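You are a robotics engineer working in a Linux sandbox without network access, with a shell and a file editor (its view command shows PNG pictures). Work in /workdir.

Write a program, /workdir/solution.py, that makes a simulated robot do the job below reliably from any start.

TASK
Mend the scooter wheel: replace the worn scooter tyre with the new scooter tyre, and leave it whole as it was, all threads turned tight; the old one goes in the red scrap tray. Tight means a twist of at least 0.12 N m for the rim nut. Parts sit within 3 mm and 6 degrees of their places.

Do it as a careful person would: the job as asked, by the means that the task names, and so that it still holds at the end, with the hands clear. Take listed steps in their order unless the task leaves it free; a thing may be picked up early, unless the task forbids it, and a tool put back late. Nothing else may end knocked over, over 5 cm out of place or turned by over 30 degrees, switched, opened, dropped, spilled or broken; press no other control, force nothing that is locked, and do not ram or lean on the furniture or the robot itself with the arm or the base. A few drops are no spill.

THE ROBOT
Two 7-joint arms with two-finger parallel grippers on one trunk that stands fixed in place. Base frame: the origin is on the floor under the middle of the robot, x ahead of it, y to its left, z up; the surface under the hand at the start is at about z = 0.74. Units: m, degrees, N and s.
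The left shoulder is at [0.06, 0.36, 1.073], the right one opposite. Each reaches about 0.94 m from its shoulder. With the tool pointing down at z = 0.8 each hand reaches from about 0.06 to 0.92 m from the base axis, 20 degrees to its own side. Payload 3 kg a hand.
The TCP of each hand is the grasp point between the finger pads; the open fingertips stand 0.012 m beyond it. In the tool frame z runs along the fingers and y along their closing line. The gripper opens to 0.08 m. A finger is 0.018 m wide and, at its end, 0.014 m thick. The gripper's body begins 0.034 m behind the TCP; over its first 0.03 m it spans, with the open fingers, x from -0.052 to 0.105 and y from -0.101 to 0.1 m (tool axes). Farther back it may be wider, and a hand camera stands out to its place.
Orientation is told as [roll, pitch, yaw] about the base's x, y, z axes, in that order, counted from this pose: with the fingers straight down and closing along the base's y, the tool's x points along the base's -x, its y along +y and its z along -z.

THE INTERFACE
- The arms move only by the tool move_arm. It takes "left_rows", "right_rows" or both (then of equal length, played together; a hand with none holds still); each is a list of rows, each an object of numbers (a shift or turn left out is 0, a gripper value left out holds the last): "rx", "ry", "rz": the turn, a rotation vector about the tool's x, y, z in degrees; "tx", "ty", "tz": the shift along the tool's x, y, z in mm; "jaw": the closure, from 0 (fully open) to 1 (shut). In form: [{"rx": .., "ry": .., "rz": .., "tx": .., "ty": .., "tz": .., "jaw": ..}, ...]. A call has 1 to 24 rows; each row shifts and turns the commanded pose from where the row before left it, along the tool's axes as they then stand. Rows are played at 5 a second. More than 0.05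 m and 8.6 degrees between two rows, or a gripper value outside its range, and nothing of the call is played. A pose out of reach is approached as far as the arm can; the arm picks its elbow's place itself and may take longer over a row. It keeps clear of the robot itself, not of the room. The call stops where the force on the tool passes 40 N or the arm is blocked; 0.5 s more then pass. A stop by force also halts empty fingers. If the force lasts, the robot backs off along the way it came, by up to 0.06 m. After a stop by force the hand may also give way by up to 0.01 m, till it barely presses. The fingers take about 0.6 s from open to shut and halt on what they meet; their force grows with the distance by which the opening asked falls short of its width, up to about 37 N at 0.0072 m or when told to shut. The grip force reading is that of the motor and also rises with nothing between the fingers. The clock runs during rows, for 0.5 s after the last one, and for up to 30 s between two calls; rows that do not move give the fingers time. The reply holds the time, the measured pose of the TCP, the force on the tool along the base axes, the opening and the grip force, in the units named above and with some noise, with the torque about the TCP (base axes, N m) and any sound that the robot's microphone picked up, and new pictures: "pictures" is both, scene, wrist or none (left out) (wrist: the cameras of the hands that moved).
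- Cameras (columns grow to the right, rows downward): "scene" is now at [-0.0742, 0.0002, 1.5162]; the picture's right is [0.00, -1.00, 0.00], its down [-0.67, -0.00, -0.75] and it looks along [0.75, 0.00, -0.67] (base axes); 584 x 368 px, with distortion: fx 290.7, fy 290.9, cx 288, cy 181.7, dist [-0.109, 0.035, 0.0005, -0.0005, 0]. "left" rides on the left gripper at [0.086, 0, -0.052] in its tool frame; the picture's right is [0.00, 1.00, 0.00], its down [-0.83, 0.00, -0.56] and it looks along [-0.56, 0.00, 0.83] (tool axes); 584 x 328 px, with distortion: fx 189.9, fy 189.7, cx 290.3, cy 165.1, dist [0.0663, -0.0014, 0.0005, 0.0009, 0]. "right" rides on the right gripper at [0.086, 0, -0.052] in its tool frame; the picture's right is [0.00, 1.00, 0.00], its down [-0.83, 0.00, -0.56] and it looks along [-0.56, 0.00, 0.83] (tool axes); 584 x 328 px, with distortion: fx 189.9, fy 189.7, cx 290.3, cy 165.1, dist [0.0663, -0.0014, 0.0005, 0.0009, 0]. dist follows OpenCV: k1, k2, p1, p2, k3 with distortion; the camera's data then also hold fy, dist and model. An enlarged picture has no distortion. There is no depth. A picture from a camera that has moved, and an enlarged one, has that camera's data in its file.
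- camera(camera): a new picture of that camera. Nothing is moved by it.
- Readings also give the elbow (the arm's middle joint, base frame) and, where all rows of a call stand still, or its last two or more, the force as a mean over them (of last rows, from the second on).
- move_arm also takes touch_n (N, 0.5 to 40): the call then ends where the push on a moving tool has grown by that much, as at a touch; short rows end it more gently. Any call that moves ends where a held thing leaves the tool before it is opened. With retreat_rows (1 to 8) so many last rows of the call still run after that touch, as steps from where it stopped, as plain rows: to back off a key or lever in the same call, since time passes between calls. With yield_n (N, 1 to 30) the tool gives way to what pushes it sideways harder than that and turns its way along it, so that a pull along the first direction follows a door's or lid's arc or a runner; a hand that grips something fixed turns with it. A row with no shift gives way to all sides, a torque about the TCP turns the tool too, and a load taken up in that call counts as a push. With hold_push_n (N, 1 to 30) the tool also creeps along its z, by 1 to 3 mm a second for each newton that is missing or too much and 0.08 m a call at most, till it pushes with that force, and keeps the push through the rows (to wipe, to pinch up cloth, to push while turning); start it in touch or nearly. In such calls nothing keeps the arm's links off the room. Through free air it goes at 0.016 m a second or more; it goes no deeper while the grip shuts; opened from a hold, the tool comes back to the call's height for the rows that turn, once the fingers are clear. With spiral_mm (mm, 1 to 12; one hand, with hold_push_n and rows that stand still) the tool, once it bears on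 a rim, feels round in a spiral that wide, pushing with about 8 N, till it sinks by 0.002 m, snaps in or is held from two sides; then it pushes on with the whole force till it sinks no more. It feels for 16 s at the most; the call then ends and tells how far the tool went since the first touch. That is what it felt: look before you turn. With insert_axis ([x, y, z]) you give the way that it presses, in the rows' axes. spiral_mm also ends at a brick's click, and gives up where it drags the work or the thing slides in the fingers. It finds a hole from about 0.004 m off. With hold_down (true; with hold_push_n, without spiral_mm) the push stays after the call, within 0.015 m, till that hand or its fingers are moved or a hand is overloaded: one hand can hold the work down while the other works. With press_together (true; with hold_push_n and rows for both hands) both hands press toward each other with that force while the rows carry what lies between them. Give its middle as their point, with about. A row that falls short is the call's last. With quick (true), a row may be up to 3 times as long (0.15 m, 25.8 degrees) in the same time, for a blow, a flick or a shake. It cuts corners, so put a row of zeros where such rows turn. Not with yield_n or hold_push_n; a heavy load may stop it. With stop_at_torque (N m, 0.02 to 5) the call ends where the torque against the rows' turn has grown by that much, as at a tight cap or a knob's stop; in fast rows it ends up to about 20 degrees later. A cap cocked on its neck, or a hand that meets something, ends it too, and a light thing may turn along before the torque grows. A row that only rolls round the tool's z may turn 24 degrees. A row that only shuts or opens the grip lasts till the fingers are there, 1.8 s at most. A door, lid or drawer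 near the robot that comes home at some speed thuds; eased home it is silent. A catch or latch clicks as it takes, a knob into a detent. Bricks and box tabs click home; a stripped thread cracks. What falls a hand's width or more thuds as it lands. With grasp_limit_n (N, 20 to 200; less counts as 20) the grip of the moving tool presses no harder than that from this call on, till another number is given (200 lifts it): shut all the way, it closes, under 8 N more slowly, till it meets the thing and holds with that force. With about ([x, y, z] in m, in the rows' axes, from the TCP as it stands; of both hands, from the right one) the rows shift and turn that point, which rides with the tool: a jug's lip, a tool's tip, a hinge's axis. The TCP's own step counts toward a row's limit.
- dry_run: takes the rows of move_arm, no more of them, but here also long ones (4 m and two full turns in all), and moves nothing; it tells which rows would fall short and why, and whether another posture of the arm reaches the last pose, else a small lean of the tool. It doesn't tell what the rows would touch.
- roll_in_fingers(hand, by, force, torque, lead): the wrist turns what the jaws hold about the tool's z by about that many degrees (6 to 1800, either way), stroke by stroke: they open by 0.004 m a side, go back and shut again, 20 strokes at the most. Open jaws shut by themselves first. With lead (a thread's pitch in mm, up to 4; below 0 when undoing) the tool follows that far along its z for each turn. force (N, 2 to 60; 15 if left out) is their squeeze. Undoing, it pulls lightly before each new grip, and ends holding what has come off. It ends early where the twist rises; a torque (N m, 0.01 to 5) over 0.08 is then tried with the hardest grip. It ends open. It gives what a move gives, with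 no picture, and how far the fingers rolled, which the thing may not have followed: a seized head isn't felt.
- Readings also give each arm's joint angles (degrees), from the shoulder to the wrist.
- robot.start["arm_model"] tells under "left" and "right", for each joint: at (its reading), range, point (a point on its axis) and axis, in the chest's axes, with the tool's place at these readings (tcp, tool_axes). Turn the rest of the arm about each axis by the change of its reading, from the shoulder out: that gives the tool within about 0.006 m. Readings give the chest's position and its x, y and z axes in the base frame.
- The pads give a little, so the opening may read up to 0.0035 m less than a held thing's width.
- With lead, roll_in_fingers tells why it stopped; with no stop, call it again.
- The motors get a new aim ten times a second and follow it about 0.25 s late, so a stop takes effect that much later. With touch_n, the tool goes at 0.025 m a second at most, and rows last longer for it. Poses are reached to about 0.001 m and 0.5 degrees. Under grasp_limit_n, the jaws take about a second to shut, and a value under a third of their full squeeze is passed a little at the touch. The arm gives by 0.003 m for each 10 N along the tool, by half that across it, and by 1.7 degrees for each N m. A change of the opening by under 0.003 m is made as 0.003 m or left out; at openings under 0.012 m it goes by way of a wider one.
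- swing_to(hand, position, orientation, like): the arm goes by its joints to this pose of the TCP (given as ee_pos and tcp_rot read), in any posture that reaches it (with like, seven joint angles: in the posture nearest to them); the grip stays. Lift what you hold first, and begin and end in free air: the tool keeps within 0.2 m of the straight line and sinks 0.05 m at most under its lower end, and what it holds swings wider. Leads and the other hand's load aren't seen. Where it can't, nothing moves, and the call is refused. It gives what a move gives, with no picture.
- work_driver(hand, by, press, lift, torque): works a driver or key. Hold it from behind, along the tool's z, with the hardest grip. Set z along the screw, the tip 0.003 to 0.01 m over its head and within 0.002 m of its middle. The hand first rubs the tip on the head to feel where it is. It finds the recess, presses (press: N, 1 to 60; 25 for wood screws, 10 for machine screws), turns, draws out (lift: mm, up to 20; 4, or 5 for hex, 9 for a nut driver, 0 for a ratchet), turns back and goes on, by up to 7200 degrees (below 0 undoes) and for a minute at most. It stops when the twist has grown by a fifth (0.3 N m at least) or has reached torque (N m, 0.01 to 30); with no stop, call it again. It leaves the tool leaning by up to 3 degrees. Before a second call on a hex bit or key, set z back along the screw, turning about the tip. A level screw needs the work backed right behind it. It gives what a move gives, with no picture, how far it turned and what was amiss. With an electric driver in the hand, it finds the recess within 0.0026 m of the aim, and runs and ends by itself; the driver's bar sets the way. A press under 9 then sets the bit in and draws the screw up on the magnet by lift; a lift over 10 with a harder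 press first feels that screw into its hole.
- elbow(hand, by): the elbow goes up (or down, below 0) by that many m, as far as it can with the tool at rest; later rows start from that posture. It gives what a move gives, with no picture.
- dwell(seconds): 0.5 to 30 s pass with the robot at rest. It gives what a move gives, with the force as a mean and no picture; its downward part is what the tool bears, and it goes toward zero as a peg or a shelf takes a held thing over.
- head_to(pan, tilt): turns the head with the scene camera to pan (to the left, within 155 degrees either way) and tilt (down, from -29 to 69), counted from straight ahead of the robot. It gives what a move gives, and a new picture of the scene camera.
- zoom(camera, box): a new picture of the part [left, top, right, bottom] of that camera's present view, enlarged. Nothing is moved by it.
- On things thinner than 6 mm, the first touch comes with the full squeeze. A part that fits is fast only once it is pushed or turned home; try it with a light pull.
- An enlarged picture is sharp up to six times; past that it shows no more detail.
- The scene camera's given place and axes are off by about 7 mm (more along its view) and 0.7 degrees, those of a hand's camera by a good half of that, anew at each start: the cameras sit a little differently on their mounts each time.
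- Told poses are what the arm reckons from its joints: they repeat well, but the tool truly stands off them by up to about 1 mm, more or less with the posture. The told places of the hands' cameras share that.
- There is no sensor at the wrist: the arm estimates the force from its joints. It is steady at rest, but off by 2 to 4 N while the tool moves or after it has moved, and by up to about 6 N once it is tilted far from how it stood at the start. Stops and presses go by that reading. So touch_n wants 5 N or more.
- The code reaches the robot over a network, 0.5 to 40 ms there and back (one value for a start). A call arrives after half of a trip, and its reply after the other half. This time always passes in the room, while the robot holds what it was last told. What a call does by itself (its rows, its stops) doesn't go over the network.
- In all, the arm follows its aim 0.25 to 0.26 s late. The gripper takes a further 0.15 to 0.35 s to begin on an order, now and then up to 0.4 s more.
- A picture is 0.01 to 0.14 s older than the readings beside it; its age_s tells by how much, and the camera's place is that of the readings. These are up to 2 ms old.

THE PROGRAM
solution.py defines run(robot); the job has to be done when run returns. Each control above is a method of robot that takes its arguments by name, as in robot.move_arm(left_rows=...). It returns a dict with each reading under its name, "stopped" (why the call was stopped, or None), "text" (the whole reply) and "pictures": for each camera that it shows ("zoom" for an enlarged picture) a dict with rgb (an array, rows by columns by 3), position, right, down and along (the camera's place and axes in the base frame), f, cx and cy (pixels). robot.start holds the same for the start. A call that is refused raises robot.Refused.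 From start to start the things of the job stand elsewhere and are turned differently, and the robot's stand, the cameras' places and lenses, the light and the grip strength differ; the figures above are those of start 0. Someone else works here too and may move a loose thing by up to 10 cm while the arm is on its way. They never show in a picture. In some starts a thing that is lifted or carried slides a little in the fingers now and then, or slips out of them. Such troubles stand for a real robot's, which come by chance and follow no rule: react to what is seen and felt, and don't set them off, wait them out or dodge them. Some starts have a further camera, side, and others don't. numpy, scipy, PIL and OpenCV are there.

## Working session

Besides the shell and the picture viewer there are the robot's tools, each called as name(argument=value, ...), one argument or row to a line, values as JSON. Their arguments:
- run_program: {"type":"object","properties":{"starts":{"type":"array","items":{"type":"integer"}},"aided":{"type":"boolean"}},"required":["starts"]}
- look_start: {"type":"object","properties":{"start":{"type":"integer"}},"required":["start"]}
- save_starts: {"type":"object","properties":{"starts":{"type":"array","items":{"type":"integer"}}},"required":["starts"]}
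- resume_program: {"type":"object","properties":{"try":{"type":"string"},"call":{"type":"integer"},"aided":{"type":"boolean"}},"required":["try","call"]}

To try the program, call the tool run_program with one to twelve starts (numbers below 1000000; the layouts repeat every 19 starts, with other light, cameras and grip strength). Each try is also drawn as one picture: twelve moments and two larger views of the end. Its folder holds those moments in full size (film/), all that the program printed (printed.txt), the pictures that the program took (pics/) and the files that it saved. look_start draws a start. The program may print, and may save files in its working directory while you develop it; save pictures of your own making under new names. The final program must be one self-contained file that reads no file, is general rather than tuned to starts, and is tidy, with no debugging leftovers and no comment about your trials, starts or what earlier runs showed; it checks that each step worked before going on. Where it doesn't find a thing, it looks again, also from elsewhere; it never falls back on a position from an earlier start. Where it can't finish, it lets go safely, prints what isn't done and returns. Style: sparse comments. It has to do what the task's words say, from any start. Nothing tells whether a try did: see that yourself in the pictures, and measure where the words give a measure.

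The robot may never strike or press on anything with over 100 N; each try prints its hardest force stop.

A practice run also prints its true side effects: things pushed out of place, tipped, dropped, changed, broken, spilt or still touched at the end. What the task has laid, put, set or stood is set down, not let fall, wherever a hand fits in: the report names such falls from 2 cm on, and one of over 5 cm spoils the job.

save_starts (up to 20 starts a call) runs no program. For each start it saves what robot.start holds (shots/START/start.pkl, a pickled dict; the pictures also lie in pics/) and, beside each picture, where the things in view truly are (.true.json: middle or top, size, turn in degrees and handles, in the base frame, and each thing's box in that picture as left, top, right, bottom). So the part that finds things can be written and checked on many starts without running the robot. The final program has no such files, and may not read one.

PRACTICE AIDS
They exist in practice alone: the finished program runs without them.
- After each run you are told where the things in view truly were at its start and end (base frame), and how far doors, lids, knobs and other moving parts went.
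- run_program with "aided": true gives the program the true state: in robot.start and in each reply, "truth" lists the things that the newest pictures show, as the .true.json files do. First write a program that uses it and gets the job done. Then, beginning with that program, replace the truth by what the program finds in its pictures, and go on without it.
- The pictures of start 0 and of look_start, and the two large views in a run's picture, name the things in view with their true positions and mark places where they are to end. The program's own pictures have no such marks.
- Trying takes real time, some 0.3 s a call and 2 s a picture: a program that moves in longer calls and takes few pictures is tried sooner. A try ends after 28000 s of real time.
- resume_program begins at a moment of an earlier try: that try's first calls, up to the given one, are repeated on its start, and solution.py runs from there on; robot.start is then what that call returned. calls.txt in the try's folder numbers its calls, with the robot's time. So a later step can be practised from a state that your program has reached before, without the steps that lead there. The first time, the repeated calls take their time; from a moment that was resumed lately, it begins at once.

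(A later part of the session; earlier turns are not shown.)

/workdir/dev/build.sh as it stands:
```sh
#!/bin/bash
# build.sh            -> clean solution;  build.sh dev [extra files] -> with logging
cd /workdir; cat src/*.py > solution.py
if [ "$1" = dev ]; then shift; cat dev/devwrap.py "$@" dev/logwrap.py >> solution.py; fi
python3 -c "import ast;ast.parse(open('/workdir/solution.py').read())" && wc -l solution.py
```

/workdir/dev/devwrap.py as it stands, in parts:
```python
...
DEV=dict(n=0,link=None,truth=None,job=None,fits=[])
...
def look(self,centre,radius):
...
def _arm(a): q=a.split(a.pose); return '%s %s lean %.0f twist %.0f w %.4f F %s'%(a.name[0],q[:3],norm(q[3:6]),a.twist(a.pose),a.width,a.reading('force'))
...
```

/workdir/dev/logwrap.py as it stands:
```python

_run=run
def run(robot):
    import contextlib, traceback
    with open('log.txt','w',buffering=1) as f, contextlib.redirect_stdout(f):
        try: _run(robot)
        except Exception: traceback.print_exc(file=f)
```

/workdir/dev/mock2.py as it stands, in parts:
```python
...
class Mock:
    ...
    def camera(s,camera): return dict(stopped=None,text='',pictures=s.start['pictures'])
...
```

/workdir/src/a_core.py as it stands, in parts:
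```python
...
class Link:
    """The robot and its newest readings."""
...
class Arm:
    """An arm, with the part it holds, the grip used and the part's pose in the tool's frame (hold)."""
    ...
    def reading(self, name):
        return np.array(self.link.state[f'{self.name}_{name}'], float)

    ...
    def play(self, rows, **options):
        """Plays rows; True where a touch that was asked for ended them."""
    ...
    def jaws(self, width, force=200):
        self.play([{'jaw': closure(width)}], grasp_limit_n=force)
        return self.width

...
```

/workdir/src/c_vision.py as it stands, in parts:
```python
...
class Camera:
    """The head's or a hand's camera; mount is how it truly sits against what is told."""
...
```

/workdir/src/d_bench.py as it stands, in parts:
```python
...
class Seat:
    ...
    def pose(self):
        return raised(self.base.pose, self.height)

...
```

```bash
cd /workdir && cat > dev/x1.py <<'E'

def run(robot):
    link=Link(robot); a=Arm(link,'right'); DEV['link']=link
    def show(t): print(t,_arm(a),a.reading('tcp_rot'),a.reading('wrist_torque'),a.reading('joint angles'))
    show('start'); a.jaws(0,30); show('shut')
    for k in range(14):
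        try: a.play([{'rz':3.0}])
        except Mishap as e: print(e); break
        show(k)
        if norm(a.reading('force'))>20: break
    a.camera.look(a.pose[:3,3]-0.012*Z,0.04); Camera(link,'scene').look(a.pose[:3,3]-0.012*Z,0.06)
E
dev/build.sh dev dev/x1.py
```

```text
1411 solution.py
```

resume_program(
  try="016_start45",
  call=279,
  aided=true,
)

```text
start 45: the program ran to its end; ended at 655 s after 19 calls; force stops 0; side effects: sw rim is still touched; sw nut1 is still touched; picture: runs/017_start45/film.png
truly, at the start (base frame, m): new scooter tyre middle [0.819, 0.401, 0.765], turned -59.0 degrees; outer rim half middle [0.74, -0.02, 0.822], turned -90.0 degrees; wheel trim middle [0.74, -0.02, 0.852], turned -90.0 degrees; worn scooter tyre middle [0.74, -0.02, 0.795], turned -90.0 degrees; red scrap tray top [0.8, -0.35, 0.744], turned -90.0 degrees
truly, at the end (base frame, m): new scooter tyre middle [0.74, -0.02, 0.795], turned -148.0 degrees; outer rim half middle [0.739, -0.019, 0.822], turned -90.0 degrees; rim nut middle [0.64, -0.29, 0.751], turned 30.0 degrees; rim nut middle [0.764, 0.004, 0.835], turned 109.0 degrees; rim nut middle [0.769, -0.18, 0.751], turned 45.0 degrees; wheel trim middle [0.611, -0.199, 0.762], turned -90.0 degrees; worn scooter tyre middle [0.799, -0.35, 0.769], turned -153.0 degrees; red scrap tray top [0.8, -0.35, 0.744], turned -90.0 degrees; leaflet middle [0.981, 0.011, 0.873], turned -89.0 degrees; scrap tray middle [0.8, -0.35, 0.754], turned -90.0 degrees
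```

```bash
cd /workdir && cut -c1-150 runs/017_start45/log.txt
```

```text
start r [0.7634 0.0047 0.8485] lean 0 twist 109 w 0.0224 F [-2.9  0.6  3. ] [   0.2    0.2 -178.8] [ 0.15 -0.06 -0.03] [  13.4   67.6   29.5   49.4  -
shut r [0.7642 0.0045 0.8463] lean 0 twist 109 w 0.0147 F [ 0.4 -0.3 -0.2] [  -0.3    0.2 -178.8] [ 0.43 -0.02 -0.08] [  13.1   67.8   29.7   49.5  -2
0 r [0.7642 0.0045 0.8463] lean 0 twist 106 w 0.0147 F [-0.1  0.1 -1.1] [ -0.3   0.2 178.3] [ 0.38 -0.16 -0.04] [  13.3   67.7   29.2   49.5  -29.    
1 r [0.7642 0.0045 0.8463] lean 0 twist 103 w 0.0147 F [-2.8 -0.8 -1.1] [ -0.3   0.2 175.1] [ 0.26 -0.36  0.07] [  13.5   67.5   28.8   49.5  -28.6   
2 r [0.7643 0.0045 0.8463] lean 0 twist 100 w 0.0147 F [-1.3 -1.  -1. ] [ -0.2   0.  172.3] [ 0.49 -0.22  0.27] [  13.8   67.7   28.4   48.9  -28.1   
3 r [0.7643 0.0045 0.8463] lean 0 twist 97 w 0.0147 F [-0.9 -1.3 -1.8] [ -0.1   0.1 169.8] [ 0.21 -0.05  0.44] [  14.    67.6   28.    49.1  -27.9   6
4 r [0.7649 0.0043 0.8464] lean 0 twist 95 w 0.0147 F [ 2.2  0.6 -0.5] [  0.    0.2 167. ] [ 0.25 -0.17  0.62] [  14.2   67.6   27.6   48.9  -27.5   6
5 r [0.7659 0.0038 0.8466] lean 1 twist 92 w 0.0147 F [-0.8 -1.9 -2. ] [  0.1   0.5 164. ] [ 0.09 -0.21  0.54] [  14.5   67.6   27.1   48.7  -27.3   6
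6 r [0.7665 0.0035 0.8467] lean 0 twist 89 w 0.0147 F [ 3.6 -0.4 -1. ] [ -0.1   0.4 161.2] [ 0.   -0.22  0.67] [  14.6   67.5   26.7   48.7  -26.9   6
7 r [0.7672 0.0031 0.8486] lean 0 twist 85 w 0.0147 F [ 6.7 -1.2 -1.7] [  0.    0.4 157.3] [ 0.08 -0.16 -0.15] [  14.9   67.6   26.2   48.   -26.3   6
8 r [0.7672 0.0029 0.8486] lean 0 twist 82 w 0.0147 F [ 4.9  0.1 -1.4] [ -0.1   0.2 153.9] [ 0.12 -0.19 -0.18] [  15.1   67.6   25.8   47.9  -25.7   6
9 r [0.7671 0.0028 0.8486] lean 1 twist 79 w 0.0147 F [ 7.2 -0.2 -2.3] [ -0.1   0.5 151.3] [ 0.08  0.07 -0.01] [  15.2   67.1   25.4   48.6  -25.6   6
10 r [0.7671 0.0026 0.8486] lean 0 twist 76 w 0.0147 F [ 3.  -3.7 -1.4] [ -0.1   0.3 148. ] [ 0.35 -0.39 -0.22] [  15.4   67.2   25.    48.3  -25.    
11 r [0.7668 0.0024 0.8485] lean 0 twist 73 w 0.0147 F [ 2.6 -3.1 -1.9] [ -0.1   0.2 144.8] [ 0.33 -0.35 -0.06] [  15.5   67.2   24.6   48.3  -24.5   
12 r [0.7666 0.0023 0.8485] lean 0 twist 70 w 0.0147 F [ 2.6 -4.2 -2.5] [ -0.1   0.2 142. ] [ 0.28 -0.17  0.05] [  15.7   67.    24.2   48.5  -24.2   
13 r [0.7665 0.0021 0.8485] lean 0 twist 67 w 0.0147 F [ 3.6 -1.8 -2.4] [ -0.2   0.1 139. ] [-0.08 -0.22 -0.07] [  14.3   67.5   27.1   48.5  -26.9   
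```

```bash
cd /workdir && grep -A24 "^rim nut 3: it slipped" runs/016_start44/log.txt | cut -c1-170; echo; grep -B8 -A12 "^rim nut 4: it is not tight" runs/016_start51/log.txt | cut -c1-170
```

```text
rim nut 3: it slipped out of the fingers
    [304] hunt #23 n1 at [0.7497 0.1298 0.836 ] -> 0.60 [0.7498 0.1031 0.8528] tilt 90 
    [309] hunt #25 n2 at [0.7498 0.1031 0.8528] -> 0.46 [0.7512 0.0995 0.8506] tilt 84 
    [312] hunt #26 n1 at [0.7397 0.1498 0.752 ] -> 0.58 [0.7573 0.1242 0.8394] tilt 86 
    [317] hunt #28 n2 at [0.7573 0.1242 0.8394] -> 0.41 [0.7529 0.097  0.8459] tilt 102 
    [319] hunt #29 n1 at [0.7397 0.1198 0.8   ] -> 0.55 [0.7519 0.0946 0.8435] tilt 119 
    [325] hunt #31 n2 at [0.7519 0.0946 0.8435] -> 0.49 [0.7557 0.0954 0.8422] tilt 111 
    [328] hunt #32 n1 at [0.7697 0.1498 0.764 ] -> 0.42 [0.7743 0.2365 0.7445] tilt 94 
    [336] hunt #34 n2 at [0.7743 0.2365 0.7445] -> 0.36 [0.7888 0.2711 0.7555] tilt 78 
    [340] hunt #35 n1 at [0.6997 0.1398 0.764 ] -> 0.00  
    [342] hunt #36 n1 at [0.7397 0.0898 0.812 ] -> 0.60 [0.7532 0.0944 0.8405] tilt 111 
    [347] hunt #38 n2 at [0.7532 0.0944 0.8405] -> 0.47 [0.7504 0.0948 0.8433] tilt 68 
    [350] hunt #39 n1 at [0.7797 0.0998 0.8   ] -> 0.55 [0.7524 0.0727 0.8061] tilt 167 
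    [357] hunt #41 n2 at [0.7524 0.0727 0.8061] -> 0.50 [0.7585 0.0915 0.8459] tilt 101 
rim nut 3: found at [0.759 0.091 0.846], tilted by 101 degrees
    [357] find err [ 2.5 -4.5  3.9] tilt 101/46 cpu 11
    [357] choose rim nut 3 left lean -105 usual False tilt 4 spare 0.062 
    [359] confirm #42 rim nut 3 [0.4] [0.7604 0.1021 0.848 ] err [ 2.5 -4.5  3.9] tilt 101/46 
rim nut 3: it is not seen where it should be
    [361] hunt #43 n1 at [0.7697 0.0898 0.8   ] -> 0.61 [0.7526 0.0824 0.8196] tilt 95 
    [366] hunt #45 n2 at [0.7526 0.0824 0.8196] -> 0.41 [0.7548 0.0938 0.8514] tilt 95 
    [369] hunt #46 n1 at [0.7397 0.0898 0.812 ] -> 0.64 [0.764  0.1043 0.8472] tilt 2 
    [374] hunt #48 n2 at [0.764  0.1043 0.8472] -> 0.43 [0.7514 0.097  0.8471] tilt 84 
    [378] hunt #49 n1 at [0.7697 0.0598 0.812 ] -> 0.58 [0.746  0.1008 0.7985] tilt 165 
    [383] hunt #51 n2 at [0.746  0.1008 0.7985] -> 0.49 [0.7526 0.0975 0.8462] tilt 108 

    [961] confirm #59 rim nut 4 [0.88] [ 0.7155 -0.0457  0.8315] err [-0.5  0.4 -0.5] tilt 1/0 
    [966] confirm #60 rim nut 4 [0.79] [ 0.7131 -0.0455  0.8289] err [-2.9  0.6 -3.1] tilt 1/0 
    [1013] turn_to_stop False after 240 w 0.0147 Tz 0.13 
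    [1039] turn_to_stop False after 240 w 0.0147 Tz -0.06 
    [1064] turn_to_stop False after 240 w 0.0145 Tz 0.0 
    [1089] turn_to_stop False after 240 w 0.0147 Tz -0.06 
    [1116] turn_to_stop False after 240 w 0.0147 Tz 0.04 
    [1119] confirm #61 rim nut 4 [0.89] [ 0.7152 -0.0454  0.8239] err [-0.8  0.6 -0.1] tilt 0/0 
rim nut 4: it is not tight on the rim
    [1122] hunt #62 n1 at [ 0.7198 -0.0495  0.848 ] -> 0.70 [ 0.7104 -0.046   0.8442] tilt 7 
    [1127] hunt #64 n2 at [ 0.7104 -0.046   0.8442] -> 0.51 [ 0.7163 -0.0548  0.84  ] tilt 109 
rim nut 4: found at [ 0.716 -0.055  0.84 ], tilted by 109 degrees
    [1127] find err [ 0.3 -8.8  5. ] tilt 109/0 
    [1127] choose rim nut 4 right lean 60 usual False tilt 51 spare 0.194 
    [1132] confirm #65 rim nut 4 [0.27] [ 0.7248 -0.0487  0.8436] err [ 0.3 -8.8  5. ] tilt 109/0 
rim nut 4: it is not seen where it should be
    [1134] hunt #66 n1 at [ 0.7198 -0.0495  0.848 ] -> 0.74 [ 0.712  -0.0487  0.8432] tilt 4 
    [1139] hunt #68 n2 at [ 0.712  -0.0487  0.8432] -> 0.81 [ 0.7155 -0.0451  0.8354] tilt 1 
rim nut 4: found at [ 0.716 -0.045  0.835], tilted by 0 degrees
    [1139] find err [-0.3  1.   0.4] tilt 0/0 
    [1141] confirm #69 rim nut 4 [0.88] [ 0.7157 -0.0455  0.8242] err [-0.3  0.5  0.2] tilt 0/0 
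```

```bash
cd /workdir && wc -l src/*.py && cat src/a_core.py src/b_shapes.py
```

```text
  235 src/a_core.py
  102 src/b_shapes.py
  188 src/c_vision.py
  184 src/d_bench.py
  168 src/e_motion.py
  289 src/f_handling.py
  160 src/g_job.py
 1326 total
"""Mend the scooter wheel: trim, nuts, rim half and worn tyre come off, then all goes back on with the new tyre.

Poses are 4 x 4 matrices in the base frame (m, degrees). A part's frame is at the middle of its foot, z up its axis.
"""
import contextlib
import itertools

import cv2
import numpy as np
from numpy.linalg import inv, norm
from scipy.optimize import least_squares
from scipy.spatial.transform import Rotation

TABLE = 0.74
HOVER = 0.045
X, Y, Z = np.eye(3)
DOWN = np.diag([-1.0, 1.0, -1.0, 1.0])


class Failed(Exception):
    """A step cannot be done."""


class Mishap(Exception):
    """A part left the fingers or its place, or the hand met something; the step is tried again."""


# ---------------------------------------------------------------- geometry

def shift(offset):
    offset = np.asarray(offset, float)
    pose = np.tile(np.eye(4), offset.shape[:-1] + (1, 1))
    pose[..., :3, 3] = offset
    return pose


def spin(vector):
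    pose = shift(np.zeros(np.shape(vector)))
    pose.reshape(-1, 4, 4)[:, :3, :3] = Rotation.from_rotvec(np.reshape(vector, (-1, 3)), degrees=True).as_matrix()
    return pose


def turns(step, span=360):
    return spin(np.arange(0, span, step)[:, None] * Z)


def combine(*sets):
    """Every product of one pose from each set."""
    poses = np.eye(4)[None]
    for further in sets:
        poses = (poses[:, None] @ np.reshape(further, (-1, 4, 4))).reshape(-1, 4, 4)
    return poses


def raised(pose, height):
    return shift(Z * height) @ pose


def backed(tool, distance):
    return tool @ shift(-Z * distance)


def upright(pose):
    return shift(pose[:3, 3]) @ spin(Z * heading(pose[:3, 0]))


def apply(pose, points):
    return points @ np.swapaxes(pose[..., :3, :3], -1, -2) + pose[..., None, :3, 3]


def unit(vector):
    return vector / np.maximum(norm(vector, axis=-1, keepdims=True), 1e-12)


def wrap(angle, period=360.0):
    return (angle + period / 2) % period - period / 2


def heading(vector):
    return np.degrees(np.arctan2(vector[..., 1], vector[..., 0]))


def tilt(pose):
    return np.degrees(np.arccos(np.clip(pose[..., 2, 2], -1, 1)))


def apart(a, b, axes=3):
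    return norm(a[..., :axes, 3] - b[..., :axes, 3], axis=-1)


def askew(a, b):
    return np.degrees(np.arccos(np.clip(((a[..., :3, :3] * b[..., :3, :3]).sum((-1, -2)) - 1) / 2, -1, 1)))


def lack(value, wanted):
    return np.maximum(wanted - value, 0)


def grid(*axes):
    return np.stack(np.meshgrid(*axes, indexing='ij'), -1).reshape(-1, len(axes)).astype(float)


def patch(centre, radius, step, heights):
    span = np.arange(-radius, radius + step / 2, step)
    return grid(centre[0] + span, centre[1] + span, heights)


# ---------------------------------------------------------------- arms

def finger_sections(width, side):
    sections = [(0.012, 0.013), (0.004, 0.013), (-0.005, 0.015), (-0.014, 0.019), (-0.024, 0.023), (-0.034, 0.027)]
    return [grid(np.linspace(-0.009, 0.009, 5), side * (width / 2 + np.linspace(0, thick, 3)), [z])
            for z, thick in sections]


HAND_BODY = np.vstack([grid(np.linspace(-0.02, 0.02, 5), np.linspace(-0.09, 0.09, 19), [-0.034]),
                       grid([-0.028, 0, 0.028], np.linspace(-0.102, 0.102, 13), [-0.044]),
                       grid([-0.033, 0.033], np.linspace(-0.104, 0.104, 9), [-0.07, -0.1]),
                       grid([-0.052, 0.052], [-0.03, 0, 0.03], [-0.064, -0.11, -0.16]),
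                       grid([-0.065, 0, 0.065], [-0.05, 0, 0.05], [-0.207]),
                       *[grid([x], [-0.022, 0, 0.022], [z])
                         for x, z in ((0.075, -0.058), (0.098, -0.044), (0.112, -0.066))]])


def hand_points(width):
    return np.vstack(finger_sections(width, -1) + finger_sections(width, 1) + [HAND_BODY])


def closure(width):
    return float(np.clip(1 - width / 0.08, 0, 1))


def rows_along(way):
    steps = inv(way[:-1]) @ way[1:]
    values = np.c_[1000 * steps[:, :3, 3], Rotation.from_matrix(steps[:, :3, :3]).as_rotvec(degrees=True)]
    return [dict(zip(('tx', 'ty', 'tz', 'rx', 'ry', 'rz'), row)) for row in values.tolist()]


class Link:
    """The robot and its newest readings."""

    def __init__(self, robot):
        self.robot, self.state = robot, dict(robot.start)

    def call(self, control, **arguments):
        try:
            reply = getattr(self.robot, control)(**arguments)
        except self.robot.Refused as refusal:
            raise Mishap(f'{control} was refused: {refusal}') from refusal
        self.state.update(reply)
        return reply


class Arm:
    """An arm, with the part it holds, the grip used and the part's pose in the tool's frame (hold)."""

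    def __init__(self, link, name):
        self.link, self.name = link, name
        self.side = 1 if name == 'left' else -1
        self.shoulder = np.array([0.06, 0.36 * self.side, 1.073])
        self.rest = shift([0.36, 0.56 * self.side, 1.08]) @ DOWN
        self.camera = Camera(link, name, self)
        self.part = self.grip = self.hold = self.posture = None
        self.shunned = []

    def reading(self, name):
        return np.array(self.link.state[f'{self.name}_{name}'], float)

    @property
    def pose(self):
        pose = shift(self.reading('ee_pos'))
        pose[:3, :3] = Rotation.from_euler('xyz', self.reading('tcp_rot'), degrees=True).as_matrix()
        return pose @ DOWN

    @property
    def width(self):
        return float(self.reading('width'))

    def mid_yaw(self, pose):
        return heading(pose[..., :3, 3] - self.shoulder) - 45 * self.side

    def split(self, pose):
        """Position, lean and yaw of a tool pose, the yaw counted within the wrist's range."""
        lean = unit(np.cross(-Z, pose[..., :3, 2])) * (180 - tilt(pose))[..., None]
        yaw = self.mid_yaw(pose) + wrap(heading((spin(-lean) @ pose @ DOWN)[..., :3, 0]) - self.mid_yaw(pose))
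        return np.concatenate([pose[..., :3, 3], lean, yaw[..., None]], -1)

    def twist(self, pose):
        """How far the last joint is from the middle of its range."""
        return self.split(pose)[..., 6] - self.mid_yaw(pose)

    def spare(self, pose):
        """How much farther the arm could stretch."""
        along = pose[..., :3, 2]
        wrist = pose[..., :3, 3] - 0.207 * along - self.shoulder
        axial = (wrist * along).sum(-1)
        return 0.7193 - np.hypot(axial, norm(wrist - axial[..., None] * along, axis=-1) - 0.088)

    def way(self, start, goal, step):
        a, b = self.split(start), self.split(goal)
        change = b - a
        q = np.linspace(a, b, int(max(norm(change[:3]) / step, (norm(change[3:6]) + abs(change[6])) / 8)) + 2)
        return shift(q[:, :3]) @ spin(q[:, 3:6]) @ spin(q[:, 6:] * Z) @ DOWN

    def reaches(self, way):
        rows = rows_along(way[np.unique(np.linspace(0, len(way) - 1, 25).astype(int))])
        return 'every row is in reach' in self.link.call('dry_run', **{f'{self.name}_rows': rows})['text']

    def play(self, rows, **options):
        """Plays rows; True where a touch that was asked for ended them."""
        for first in range(0, len(rows), 24):
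            stopped = self.link.call('move_arm', **{f'{self.name}_rows': rows[first:first + 24]}, **options)['stopped']
            dropped = 'left the tool' in (stopped or '')
            if self.part:
                self.part.pose = self.pose @ self.hold
                if dropped or not self.grip.holds(self.width):
                    self.part = None
                    raise Mishap('it slipped out of the fingers')
            if stopped and (dropped or 'touch_n' not in options):
                raise Mishap(stopped)
            if stopped:
                return True
        return False

    def move(self, goal, step=0.04, **options):
        return self.play(rows_along(self.way(self.pose, goal, step)), **options)

    def jaws(self, width, force=200):
        self.play([{'jaw': closure(width)}], grasp_limit_n=force)
        return self.width

    def withdraw(self):
        start = self.pose
        clear = backed(start, 0.008)
        self.play(rows_along(self.way(start, clear, 0.003)) + rows_along(self.way(clear, backed(start, HOVER), 0.013)))


# ---------------------------------------------------------------- shapes (mm)

def ring(radius, z, count, bulge=0.0, centre=(0, 0)):
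    """Edge samples (place, direction, bulge); with a bulge, the edge is the outline of a tube that thick."""
    angle = np.linspace(0, 2 * np.pi, count, endpoint=False)
    cos, sin, one = np.cos(angle), np.sin(angle), np.ones(count)
    return np.c_[centre[0] + radius * cos, centre[1] + radius * sin, z * one, -sin, cos, 0 * one, bulge * one]


def line(start, end, count, bulge=0.0):
    places = np.linspace(start, end, count + 2)[1:-1]
    return np.c_[places, np.tile(np.r_[unit(np.subtract(end, start)), bulge], (count, 1))]


def flanks(radius, low, high, count):
    return np.vstack([line(Z * low, Z * high, count, side * radius) for side in (-1, 1)])


def corners(radius, z, sides, first=0.0):
    return apply(spin(Z * first), ring(radius, z, sides)[:, :3])


def polygon(points, count):
    return np.vstack([line(a, b, count) for a, b in zip(points, np.roll(points, 1, 0))])


class Shape:
    """A round or square body with a profile of (radius, height) points, and the edges that pictures show of it."""
    CELL, PAD = 0.00025, 0.03

    def __init__(self, profile, *edges, period=0, square=False):
        profile = np.array(profile) / 1000
        self.radius, self.height = profile.max(0)
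        self.period, self.square = period, square
        self.middle = shift(Z * self.height / 2)
        self.skin = np.vstack([ring(r, z, 8 + int(400 * r))[:, :3] for r, z in profile])
        size = np.array([self.height + 2 * self.PAD, self.radius + self.PAD]) / self.CELL
        solid = np.zeros(size.astype(int), np.uint8)
        cv2.fillPoly(solid, [np.round((profile + [0, self.PAD]) / self.CELL).astype(np.int32)], 1)
        self.field = self.CELL * (cv2.distanceTransform(1 - solid, cv2.DIST_L2, 5)
                                  - cv2.distanceTransform(solid, cv2.DIST_L2, 5))
        if edges:
            edges = np.vstack(edges)
            self.places, self.directions, self.bulges = edges[:, :3] / 1000, edges[:, 3:6], edges[:, 6:] / 1000
            self.shown = self.sight_table()

    def across(self, points):
        return (np.maximum if self.square else np.hypot)(abs(points[..., 0]), abs(points[..., 1]))

    def gap(self, points):
        """Signed distance from the body of points in its frame; rough beyond PAD."""
        row, column = (points[..., 2] + self.PAD) / self.CELL + 0.5, self.across(points) / self.CELL + 0.5
        near_row, near_column = np.clip(row, 0, len(self.field) - 1), np.minimum(column, self.field.shape[1] - 1)
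        beyond = np.maximum(abs(row - near_row), column - near_column)
        return self.field[near_row.astype(int), near_column.astype(int)] + self.CELL * beyond

    def sight_table(self):
        polar, azimuth = np.radians(grid(np.arange(2.5, 180, 5), np.arange(-175, 180, 10))).T
        sight = np.c_[np.sin(polar) * np.cos(azimuth), np.sin(polar) * np.sin(azimuth), np.cos(polar)][:, None]
        places = self.places + self.bulges * unit(np.cross(self.directions, sight))
        shown = True
        for distance in np.geomspace(0.001, 2 * self.radius + self.height, 28):
            shown = shown & (self.gap(places + distance * sight) > -0.0006)
        return shown.reshape(36, 36, -1)

    def edges(self, eyes, stride=1):
        """Places, directions and visibility of the edges, for eyes given in the body's frame."""
        index = np.arange(0, len(self.places), stride)
        sight = unit(eyes[..., None, :] - self.places[index])
        places = self.places[index] + self.bulges[index] * unit(np.cross(self.directions[index], sight))
        polar = (np.arccos(sight[..., 2]) * 35.999 / np.pi).astype(int)
        azimuth = (18 + np.arctan2(sight[..., 1], sight[..., 0]) * 17.999 / np.pi).astype(int)
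        return places, self.directions[index], self.shown[polar, azimuth, index]


STUDS = np.array([[24, 24], [-24, -24], [24, -24], [-24, 24]])

TRIM = Shape([(54, 0), (57, 0), (50, 25.3), (47, 28), (17, 28), (17, 42), (15, 44), (0, 44), (0, 25), (6.3, 25),
              (6.3, 17), (9.5, 17), (9.5, 25), (47, 24)],
             ring(41.9, 28, 48), ring(36, 28, 48), ring(47, 28, 24), ring(50, 25.3, 24), ring(57, 0, 48),
             ring(15, 44, 16), ring(17, 42, 16), flanks(17, 28, 42, 3),
             ring(54, 0, 36), ring(9.5, 17, 16), ring(6.3, 17, 16))
RIM = Shape([(43.3, 0), (47.3, 0), (49, 12), (63, 12), (63, 16), (15, 16), (15, 28), (6.5, 28), (6.5, 12), (43.3, 12)],
            ring(63, 15, 60), ring(63, 12, 40), ring(15, 27, 20), ring(7.5, 27.5, 12), ring(6.5, 12, 12),
            ring(47.3, 0.3, 28), ring(43.3, 0.3, 28),
            *[ring(4.7, z, 12, centre=stud) for stud in STUDS for z in (12, 16)], period=90)
NUT = Shape([(4.2, 0), (9.5, 0), (9.5, 1.6), (7.9, 2.2), (7.9, 20), (7.2, 22), (4.2, 22)],
            ring(9.5, 0.6, 28), ring(4.25, 0, 16), polygon(corners(4.9, 22, 6), 3), polygon(corners(8, 22, 6), 4),
            *[line(foot, foot + 18 * Z, 5) for foot in corners(8.4, 2, 6)], period=60)
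TYRE = Shape([(50, 2), (56, 0), (79, 0), (92, 6), (99, 20), (99, 30), (92, 44), (79, 50), (56, 50), (50, 48)],
             ring(49.5, 47.5, 60), ring(49.5, 3, 40), ring(75.2, 26.8, 80, bulge=25), ring(66.7, 50, 30))
NUT_SET = Shape([(0, 0), (6, 0), (6, 30), (0, 30)],
                *[ring(r, z, 16, centre=stud) for stud in STUDS for r, z in ((9.5, 0.6), (7.5, 22), (4.5, 22))])
HUB = Shape([(0, 0), (63, 0), (63, 30), (48, 30), (48, 53), (6, 53), (6, 112), (4.5, 114), (0, 114)])
STUD = Shape([(0, 0), (4, 0), (4, 100), (0, 100)])
PLATE = Shape([(0, 0), (75, 0), (75, 9), (0, 9)], square=True)
CARD = Shape([(0, 0), (330, 0), (300, 270), (0, 270)], square=True)
TRAY = Shape([(0, 0), (120, 0), (120, 28), (115, 28), (115, 4), (0, 4)],
             *[polygon(corners(half * np.sqrt(2), z, 4, 45), 20) for half, z in ((120, 28), (115, 28), (120, 0))],
             period=90, square=True)
```

```bash
cd /workdir && cat src/c_vision.py src/d_bench.py
```

```text
# ---------------------------------------------------------------- pictures

class View:
    """A picture with its camera, and how far each pixel is from an edge of each direction."""
    BINS = 12

    def __init__(self, picture, mount):
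        self.rgb = picture['rgb']
        self.size = np.array(self.rgb.shape[1::-1])
        self.focal = np.array([picture['f'], picture.get('fy', picture['f'])])
        self.centre = np.array([picture['cx'], picture['cy']])
        self.lens = np.array(picture.get('dist', np.zeros(5)), float)
        self.told = shift(picture['position'])
        axes = np.column_stack([picture[name] for name in ('right', 'down', 'along')])
        self.told[:3, :3] = Rotation.from_matrix(axes).as_matrix()
        self.pose = self.told @ mount
        self.covered = np.zeros(self.rgb.shape[:2], np.uint8)
        self.image = cv2.GaussianBlur(self.rgb.astype(np.float32), (0, 0), 1.0)
        self.tint = self.image / (self.image.sum(2, keepdims=True) + 20)
        self.find_edges()

    def find_edges(self):
        dx, dy = (cv2.Sobel(self.image, cv2.CV_32F, *order, scale=1 / 8) for order in ((1, 0), (0, 1)))
        grain = np.percentile(np.hypot(dx, dy), 30)
        self.faint = np.maximum(0.012 * (cv2.GaussianBlur(self.image, (0, 0), 8) + 30), float(min(3.5 * grain, 3)))
        dx, dy = dx / self.faint, dy / self.faint
        channel = (dx ** 2 + dy ** 2).argmax(2)[..., None]
        dx, dy = (np.take_along_axis(d, channel, 2)[..., 0] for d in (dx, dy))
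        edge = cv2.Canny(np.int16(100 * dx), np.int16(100 * dy), 100, 180, L2gradient=True) > 0
        direction = np.arctan2(dx, -dy) * self.BINS / np.pi
        self.distance = np.stack([
            cv2.distanceTransform(np.uint8(~edge | (abs(wrap(direction - k, self.BINS)) > 1.2)), cv2.DIST_L2, 3)
            for k in range(self.BINS)]).clip(0, 1000)

    def pixels(self, local):
        flat = local[..., :2] / np.maximum(local[..., 2:], 1e-3)
        if self.lens.any():
            square = np.minimum((flat ** 2).sum(-1, keepdims=True), 4)
            flat = flat * (1 + square * (self.lens[0] + square * self.lens[1]))
        return flat * self.focal + self.centre

    def project(self, points):
        return self.pixels(apply(inv(self.pose), points))

    def inside(self, pixels, border=2):
        return ((pixels >= border) & (pixels < self.size - 1 - border)).all(-1)

    def sample(self, layer, points):
        column, row = np.moveaxis(np.clip(self.project(points) + 0.5, 0, self.size - 1).astype(int), -1, 0)
        return layer[row, column]

    def cover(self, points):
        cv2.fillConvexPoly(self.covered, cv2.convexHull(self.project(points).astype(np.int32)), 1)

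    def trace(self, places, directions, local):
        """Pixels, picture directions and depths of edge samples whose frame is at local in the camera's."""
        points = apply(local, places)
        pixels = self.pixels(points)
        ahead = self.pixels(points + 1e-4 * directions @ np.swapaxes(local[..., :3, :3], -1, -2))
        return pixels, ahead - pixels, points[..., 2]

    def match(self, shape, poses, slack, stride=1):
        """For each pose, how many edge samples the picture bears out, and how many it should."""
        local = inv(self.pose) @ poses
        places, directions, shown = shape.edges(inv(local)[..., :3, 3], stride)
        pixels, along, depth = self.trace(places, directions, local)
        column, row = np.moveaxis(np.clip(pixels + 0.5, 0, self.size - 1).astype(int), -1, 0)
        k = np.round(np.arctan2(along[..., 1], along[..., 0]) * self.BINS / np.pi).astype(int)
        reach = np.maximum(slack * self.focal[0] / np.maximum(depth, 0.03), 2.2)
        hit, clutter = (np.maximum(1 - (self.distance[(k + turn) % self.BINS, row, column] / reach) ** 2, 0)
                        for turn in (0, self.BINS // 2))
        inside = self.inside(pixels)
        seen = shown & inside & (self.covered[row, column] == 0)
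        return (seen * hit * (1 - 0.3 * clutter)).sum(-1), seen.sum(-1) + 0.5 * (shown & ~inside).sum(-1)

    def snap(self, shape, pose, slack):
        """Pairs edge samples with the picture's edges near them: (places, pixels, normals)."""
        local = inv(self.pose) @ pose
        places, directions, shown = shape.edges(inv(local)[:3, 3])
        pixels, along, depth = self.trace(places, directions, local)
        normals = unit(along[:, ::-1] * [-1, 1])
        reach = np.clip(slack * self.focal[0] / np.median(depth), 2.0, 12.0)
        offsets = np.arange(-reach - 1, reach + 1.1, 0.25)
        comb = (pixels[:, None] + offsets[:, None] * normals[:, None]).astype(np.float32)
        profile = cv2.remap(self.image, comb, None, cv2.INTER_CUBIC, borderMode=cv2.BORDER_REPLICATE)
        column, row = np.clip(pixels + 0.5, 0, self.size - 1).astype(int).T
        slope = (abs(profile[:, 6:] - profile[:, :-6]) / self.faint[row, column, None]).max(2) / 1.5
        inner, offsets = slope[:, 1:-1], offsets[4:-4]
        peak = (inner >= slope[:, :-2]) & (inner >= slope[:, 2:]) & (inner > 1)
        choice = (peak * np.sqrt(inner) * np.exp(-(offsets / reach) ** 2)).argmax(1)
        good = shown & peak.any(1) & self.inside(pixels, 4) & (self.covered[row, column] == 0)
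        return places[good], (pixels + offsets[choice, None] * normals)[good], normals[good]

    def misses(self, pairs, local):
        places, pixels, normals = pairs
        return ((self.pixels(apply(local, places)) - pixels) * normals).sum(1)


class Camera:
    """The head's or a hand's camera; mount is how it truly sits against what is told."""

    def __init__(self, link, name, arm=None):
        self.link, self.name, self.arm, self.mount = link, name, arm, np.eye(4)
        self.frame = self.whole()
        self.fixing = inv(arm.pose) @ self.frame.told if arm else None

    def whole(self):
        self.frame = View(self.link.call('camera', camera=self.name)['pictures'][self.name], self.mount)
        return self.frame

    def look(self, centre, radius):
        """An enlarged view of a ball, with the fingers marked."""
        if self.arm:
            self.frame.pose = self.arm.pose @ self.fixing @ self.mount
        axes = self.frame.pose[:3, :2].T
        pixels = self.frame.project(centre + radius * np.vstack([axes, -axes]))
        low = np.clip(pixels.min(0), 0, self.frame.size - 40)
        box = np.r_[low, np.clip(pixels.max(0), low + 40, self.frame.size)].astype(int).tolist()
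        view = View(self.link.call('zoom', camera=self.name, box=box)['pictures']['zoom'], self.mount)
        for side in (-1, 1) if self.arm else ():
            sections = finger_sections(self.arm.width, side)
            for pair in zip(sections, sections[1:]):
                view.cover(apply(self.arm.pose, np.vstack(pair)))
        return view


def nudge(change):
    """The small motion given as (x, y, z in mm, turn about x, y, z in degrees)."""
    return shift(change[..., :3] / 1000) @ spin(change[..., 3:])


def score(shape, views, poses, slack=0.0007, stride=1):
    poses = np.reshape(poses, (-1, 4, 4))
    sums = [sum(np.array(view.match(shape, batch, slack, stride)) for view in views)
            for batch in np.array_split(poses, len(poses) // 1000 + 1)]
    hits, expected = np.concatenate(sums, 1)
    return hits / np.maximum(expected, 0.3 * len(views) * len(shape.places) / stride)


def polish(shape, views, frame, offset, spread):
    """Moves the frame, within its spread, till the edges of the shape at frame @ offset lie on the pictures'."""
    change = np.zeros(6)
    for slack in (0.0012, 0.0006):
        pairs = [view.snap(shape, frame @ nudge(change * spread) @ offset, slack) for view in views]

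        def misses(x):
            pose = frame @ nudge(x * spread) @ offset
            return np.concatenate([view.misses(p, inv(view.pose) @ pose) for view, p in zip(views, pairs)] + [x])

        change = least_squares(misses, change, loss='cauchy', max_nfev=20).x
    return frame @ nudge(change * spread)


def search(shape, views, frames, spread, offset=np.eye(4), keep=24):
    """The best (score, pose) of the shape at frame @ offset, for frames near the given ones."""
    random, spread = np.random.default_rng(0), np.array(spread, float)
    frames, scale = np.reshape(frames, (-1, 4, 4)), 1.0
    for _ in range(7):
        if len(frames) <= keep:
            copies = np.repeat(frames, 30 * keep // len(frames), 0)
            frames = np.concatenate([frames, copies @ nudge(random.normal(size=(len(copies), 6)) * spread * scale)])
            scale *= 0.65
        slack = max(0.0015 * scale * spread[:3].max(), 0.0007)
        scores = score(shape, views, frames @ offset, slack, 3 if len(frames) > 5000 else 1)
        frames = frames[np.argsort(-scores)[:keep]]
    pose = polish(shape, views, frames[0], offset, spread) @ offset
    return score(shape, views, pose)[0], pose


def calibrate(views, frame, offset, spread, mount_spread):
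    """Fits a camera's mount, and the frame within its spread, to views of the trim at frame @ offset."""
    scale, change = np.r_[mount_spread, spread], np.zeros(12)
    poses = [search(TRIM, [view], frame, (7, 7, 4, 0, 0, 0), offset)[1] for view in views]
    for slack in (0.001, 0.001, 0.0006):
        pairs = [view.snap(TRIM, pose, slack) for view, pose in zip(views, poses)]

        def misses(x):
            mount, pose = nudge((x * scale)[:6]), frame @ nudge((x * scale)[6:]) @ offset
            return np.concatenate([v.misses(p, inv(v.told @ mount) @ pose) for v, p in zip(views, pairs)] + [2 * x])

        change = least_squares(misses, change, loss='soft_l1').x
        mount, moved = nudge((change * scale)[:6]), frame @ nudge((change * scale)[6:])
        poses = [moved @ offset] * len(views)
        for view in views:
            view.pose = view.told @ mount
    return score(TRIM, views, poses[0])[0], mount, moved


# ---------------------------------------------------------------- parts and bench

LEANS = (0, -20, 20, -35, 35, -50, 50)


class Grip:
    """A way to hold a part: the tool's pose in the part's frame, good every step degrees round the part's axis."""

    def __init__(self, height, opening, widths, step=15, lean=0, aside=0.0):
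        self.tool = shift([aside, 0, height]) @ DOWN @ spin(Y * lean)
        self.opening, self.widths, self.step, self.lean = opening, widths, step, lean
        self.squeeze = 0.0 if opening > widths[1] else 0.08

    def holds(self, width):
        return self.widths[0] < width < self.widths[1]


class Thing:
    def __init__(self, shape, pose):
        self.shape, self.pose, self.lost = shape, pose, False

    @property
    def centre(self):
        return (self.pose @ self.shape.middle)[:3, 3]

    def gap(self, points):
        return self.shape.gap(apply(inv(self.pose), points))

    def beside(self, points):
        """Level distance from the thing's outline."""
        return self.shape.across(apply(inv(upright(self.pose @ self.shape.middle)), points)) - self.shape.radius


class Part(Thing):
    """A part of the wheel: its seat is that high over the table, and it is guided for entry above the seat."""
    pull, push, nearly = 15, 12, (0.001, 0.005)
    odd_grips = under_grips = []

    def __init__(self, name, pose):
        super().__init__(self.shape, pose)
        self.name, self.spot = name, None


class Trim(Part):
    shape, seat, entry = TRIM, 0.090, 0.016
    pull, push, nearly = 35, 27, (-0.01, 0.009)
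    grips = [Grip(0.0425, 0.052, (0.030, 0.036))]
    odd_grips = [Grip(0.0455 if lean else 0.0425, 0.052, (0.029, 0.036), lean=lean) for lean in LEANS]
    under_grips = [Grip(0.0115, 0.034, (0.015, 0.021), lean=180)]

    @staticmethod
    def coloured(red, green, blue):
        return abs(red - blue) < 0.07


class Rim(Part):
    shape, seat, entry = RIM, 0.068, 0.034
    grips = [Grip(0.0305, 0.042, (0.027, 0.032), step=90)]
    odd_grips = [Grip(0.0335 if lean else 0.0305, 0.044, (0.026, 0.032), lean=lean) for lean in LEANS]
    under_grips = [Grip(-0.002, 0.048, (0.055, 0.068), lean=180)]

    @staticmethod
    def coloured(red, green, blue):
        return blue - red > 0.09


class Nut(Part):
    shape, seat, entry, pull = NUT, 0.092, 0.008, 8
    tight, pitch = 0.0843, 0.00125
    grips = [Grip(0.0245, 0.0225, (0.013, 0.016), step=60)]
    odd_grips = [Grip(0.0245, 0.024, (0.012, 0.018), aside=aside) for aside in (-0.004, 0, 0.004)] + [
        Grip(0.011 + 0.006 * np.sign(90 - abs(lean)), 0.028, (0.012, 0.021), lean=lean, aside=aside * np.sign(lean))
        for lean in range(-165, 181, 15) for aside in (0, 0.0085) if not aside or 20 < abs(lean) < 160]

    @staticmethod
    def coloured(red, green, blue):
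        return green - blue > 0.14


class Tyre(Part):
    shape, seat, entry, pull = TYRE, 0.030, 0.024, 25
    grips = [Grip(0.0515, 0.066, (0.070, 0.078), step=3, lean=lean) for lean in (20, 26, 32, 36)]
    odd_grips = [Grip(0.0515, 0.06, (0.069, 0.078), lean=lean) for lean in (-20, 0, 20, 32)]
    coloured = staticmethod(Trim.coloured)


class Seat:
    """Where a part belongs: that high over a thing's foot, and within slack of its axis."""

    def __init__(self, base, height, slack=0.003):
        self.base, self.height, self.slack = base, height, slack

    @property
    def pose(self):
        return raised(self.base.pose, self.height)

    def holds(self, part):
        off = inv(self.pose) @ part.pose
        return norm(off[:2, 3]) < self.slack and off[2, 3] < 0.002 and tilt(off) < 4


class Bench:
    """The table and what stands on it."""

    def __init__(self, wheel, tray, view):
        self.tray, self.parts = Thing(TRAY, tray), []
        self.set_wheel(wheel)
        self.map_table(view)

    def set_wheel(self, wheel):
        self.wheel, self.hub = wheel, Thing(HUB, wheel)
        self.studs = [Thing(STUD, wheel @ shift(np.r_[place, 0] / 1000)) for place in STUDS]
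        card = Thing(CARD, shift(wheel[:3, 3] + [0.52, 0.03, 0]))
        self.fixtures = [Thing(PLATE, wheel), self.hub, card, self.tray] + self.studs

    def map_table(self, view):
        """Finds the top's outline from its colour: cells on it, and how far each is in from the edge."""
        cells = patch(self.wheel[:3, 3], 0.8, 0.01, [TABLE])
        size = round(len(cells) ** 0.5)
        tint = view.sample(view.tint, cells)
        usual = np.median(tint[abs(norm(cells - self.wheel[:3, 3], axis=1) - 0.15) < 0.02], axis=0)
        bare = (norm(tint - usual, axis=1) < 0.05) & view.inside(view.project(cells))
        bare = cv2.morphologyEx(np.uint8(bare).reshape(size, size), cv2.MORPH_OPEN, np.ones((3, 3)))
        _, labels, facts, _ = cv2.connectedComponentsWithStats(bare)
        largest = np.uint8(labels == 1 + facts[1:, cv2.CC_STAT_AREA].argmax())
        top = cv2.fillConvexPoly(np.zeros_like(bare), cv2.convexHull(cv2.findNonZero(largest)), 1)
        inset = 0.01 * cv2.distanceTransform(top, cv2.DIST_L2, 5).ravel() - 0.03
        self.cells, self.inset = cells[inset > 0], inset[inset > 0]

    def things(self, without=None):
        return [thing for thing in self.fixtures + self.parts if thing is not without and not thing.lost]

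    def gap(self, points, without=None):
        """Distance from the table and the things on it; beyond 0.04 it may be overstated."""
        flat = points.reshape(-1, 3)
        gap = flat[:, 2] - TABLE
        for thing in self.things(without):
            bound = 0.04 + np.hypot(thing.shape.radius * (1.42 if thing.shape.square else 1), thing.shape.height / 2)
            x, y, _ = thing.centre
            near = np.flatnonzero((abs(flat[:, 0] - x) < bound) & (abs(flat[:, 1] - y) < bound))
            gap[near] = np.minimum(gap[near], thing.gap(flat[near]))
        return gap.reshape(points.shape[:-1])

    def in_sight(self, points, eyes, without=None):
        sight = unit(eyes - points)
        return self.gap(points + np.arange(0.014, 0.2, 0.008)[:, None, None] * sight, without).min(0) > 0

    def room(self, part, places):
        """Level distance from the part, set at these places, to the wheel, the other things and their spots."""
        others = [Thing(TYRE, self.wheel)] + self.things(part)
        others += [Thing(other.shape, other.spot) for other in self.parts if other is not part and other.spot is not None]
        return np.min([other.beside(places) for other in others], axis=0) - part.shape.radius

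    def spots(self, part, arms, count=6):
        """Free places for a part within reach of the arms, best first, and their drawbacks."""
        room, inset = self.room(part, self.cells), self.inset - part.shape.radius
        spare = np.min([arm.spare(shift(self.cells + 0.03 * Z) @ DOWN) for arm in arms], axis=0)
        distance = norm(self.cells - self.wheel[:3, 3], axis=1)
        cost = (distance + 3 * lack(distance, 0.22) + 4 * lack(self.inset, 0.12) + 3 * lack(spare, 0.07)
                + 6 * lack(room, 0.035))
        cost[(room < max(0.012, 0.035 - part.shape.radius)) | (inset < 0.004) | (spare < 0.012)] = np.inf
        chosen, costs = [], []
        while len(chosen) < count and np.isfinite(cost.min()):
            chosen.append(cost.argmin())
            costs.append(cost.min())
            cost[norm(self.cells - self.cells[chosen[-1]], axis=1) < 0.06] = np.inf
        return shift(self.cells[chosen]), np.array(costs)

    def borne(self, part, points):
        """Those of the points where the middle of a fallen part could be."""
        gap = self.gap(points, part)
        return points[(gap > 0.003) & (gap < part.shape.height / 2 + 0.007)]

    def parked(self, part):
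        stands = tilt(part.pose) < 3 and abs(part.pose[2, 3] - TABLE) < 0.003
        return stands and self.room(part, part.centre[None])[0] > 0.008

    def stud_of(self, part):
        """The stud that a nut sits on, if any."""
        if part.shape is NUT and tilt(part.pose) < 10 and part.pose[2, 3] < TABLE + Nut.seat + 0.003:
            return next((stud for stud in self.studs if apart(stud.pose, part.pose, 2) < 0.004), None)
        return None
```

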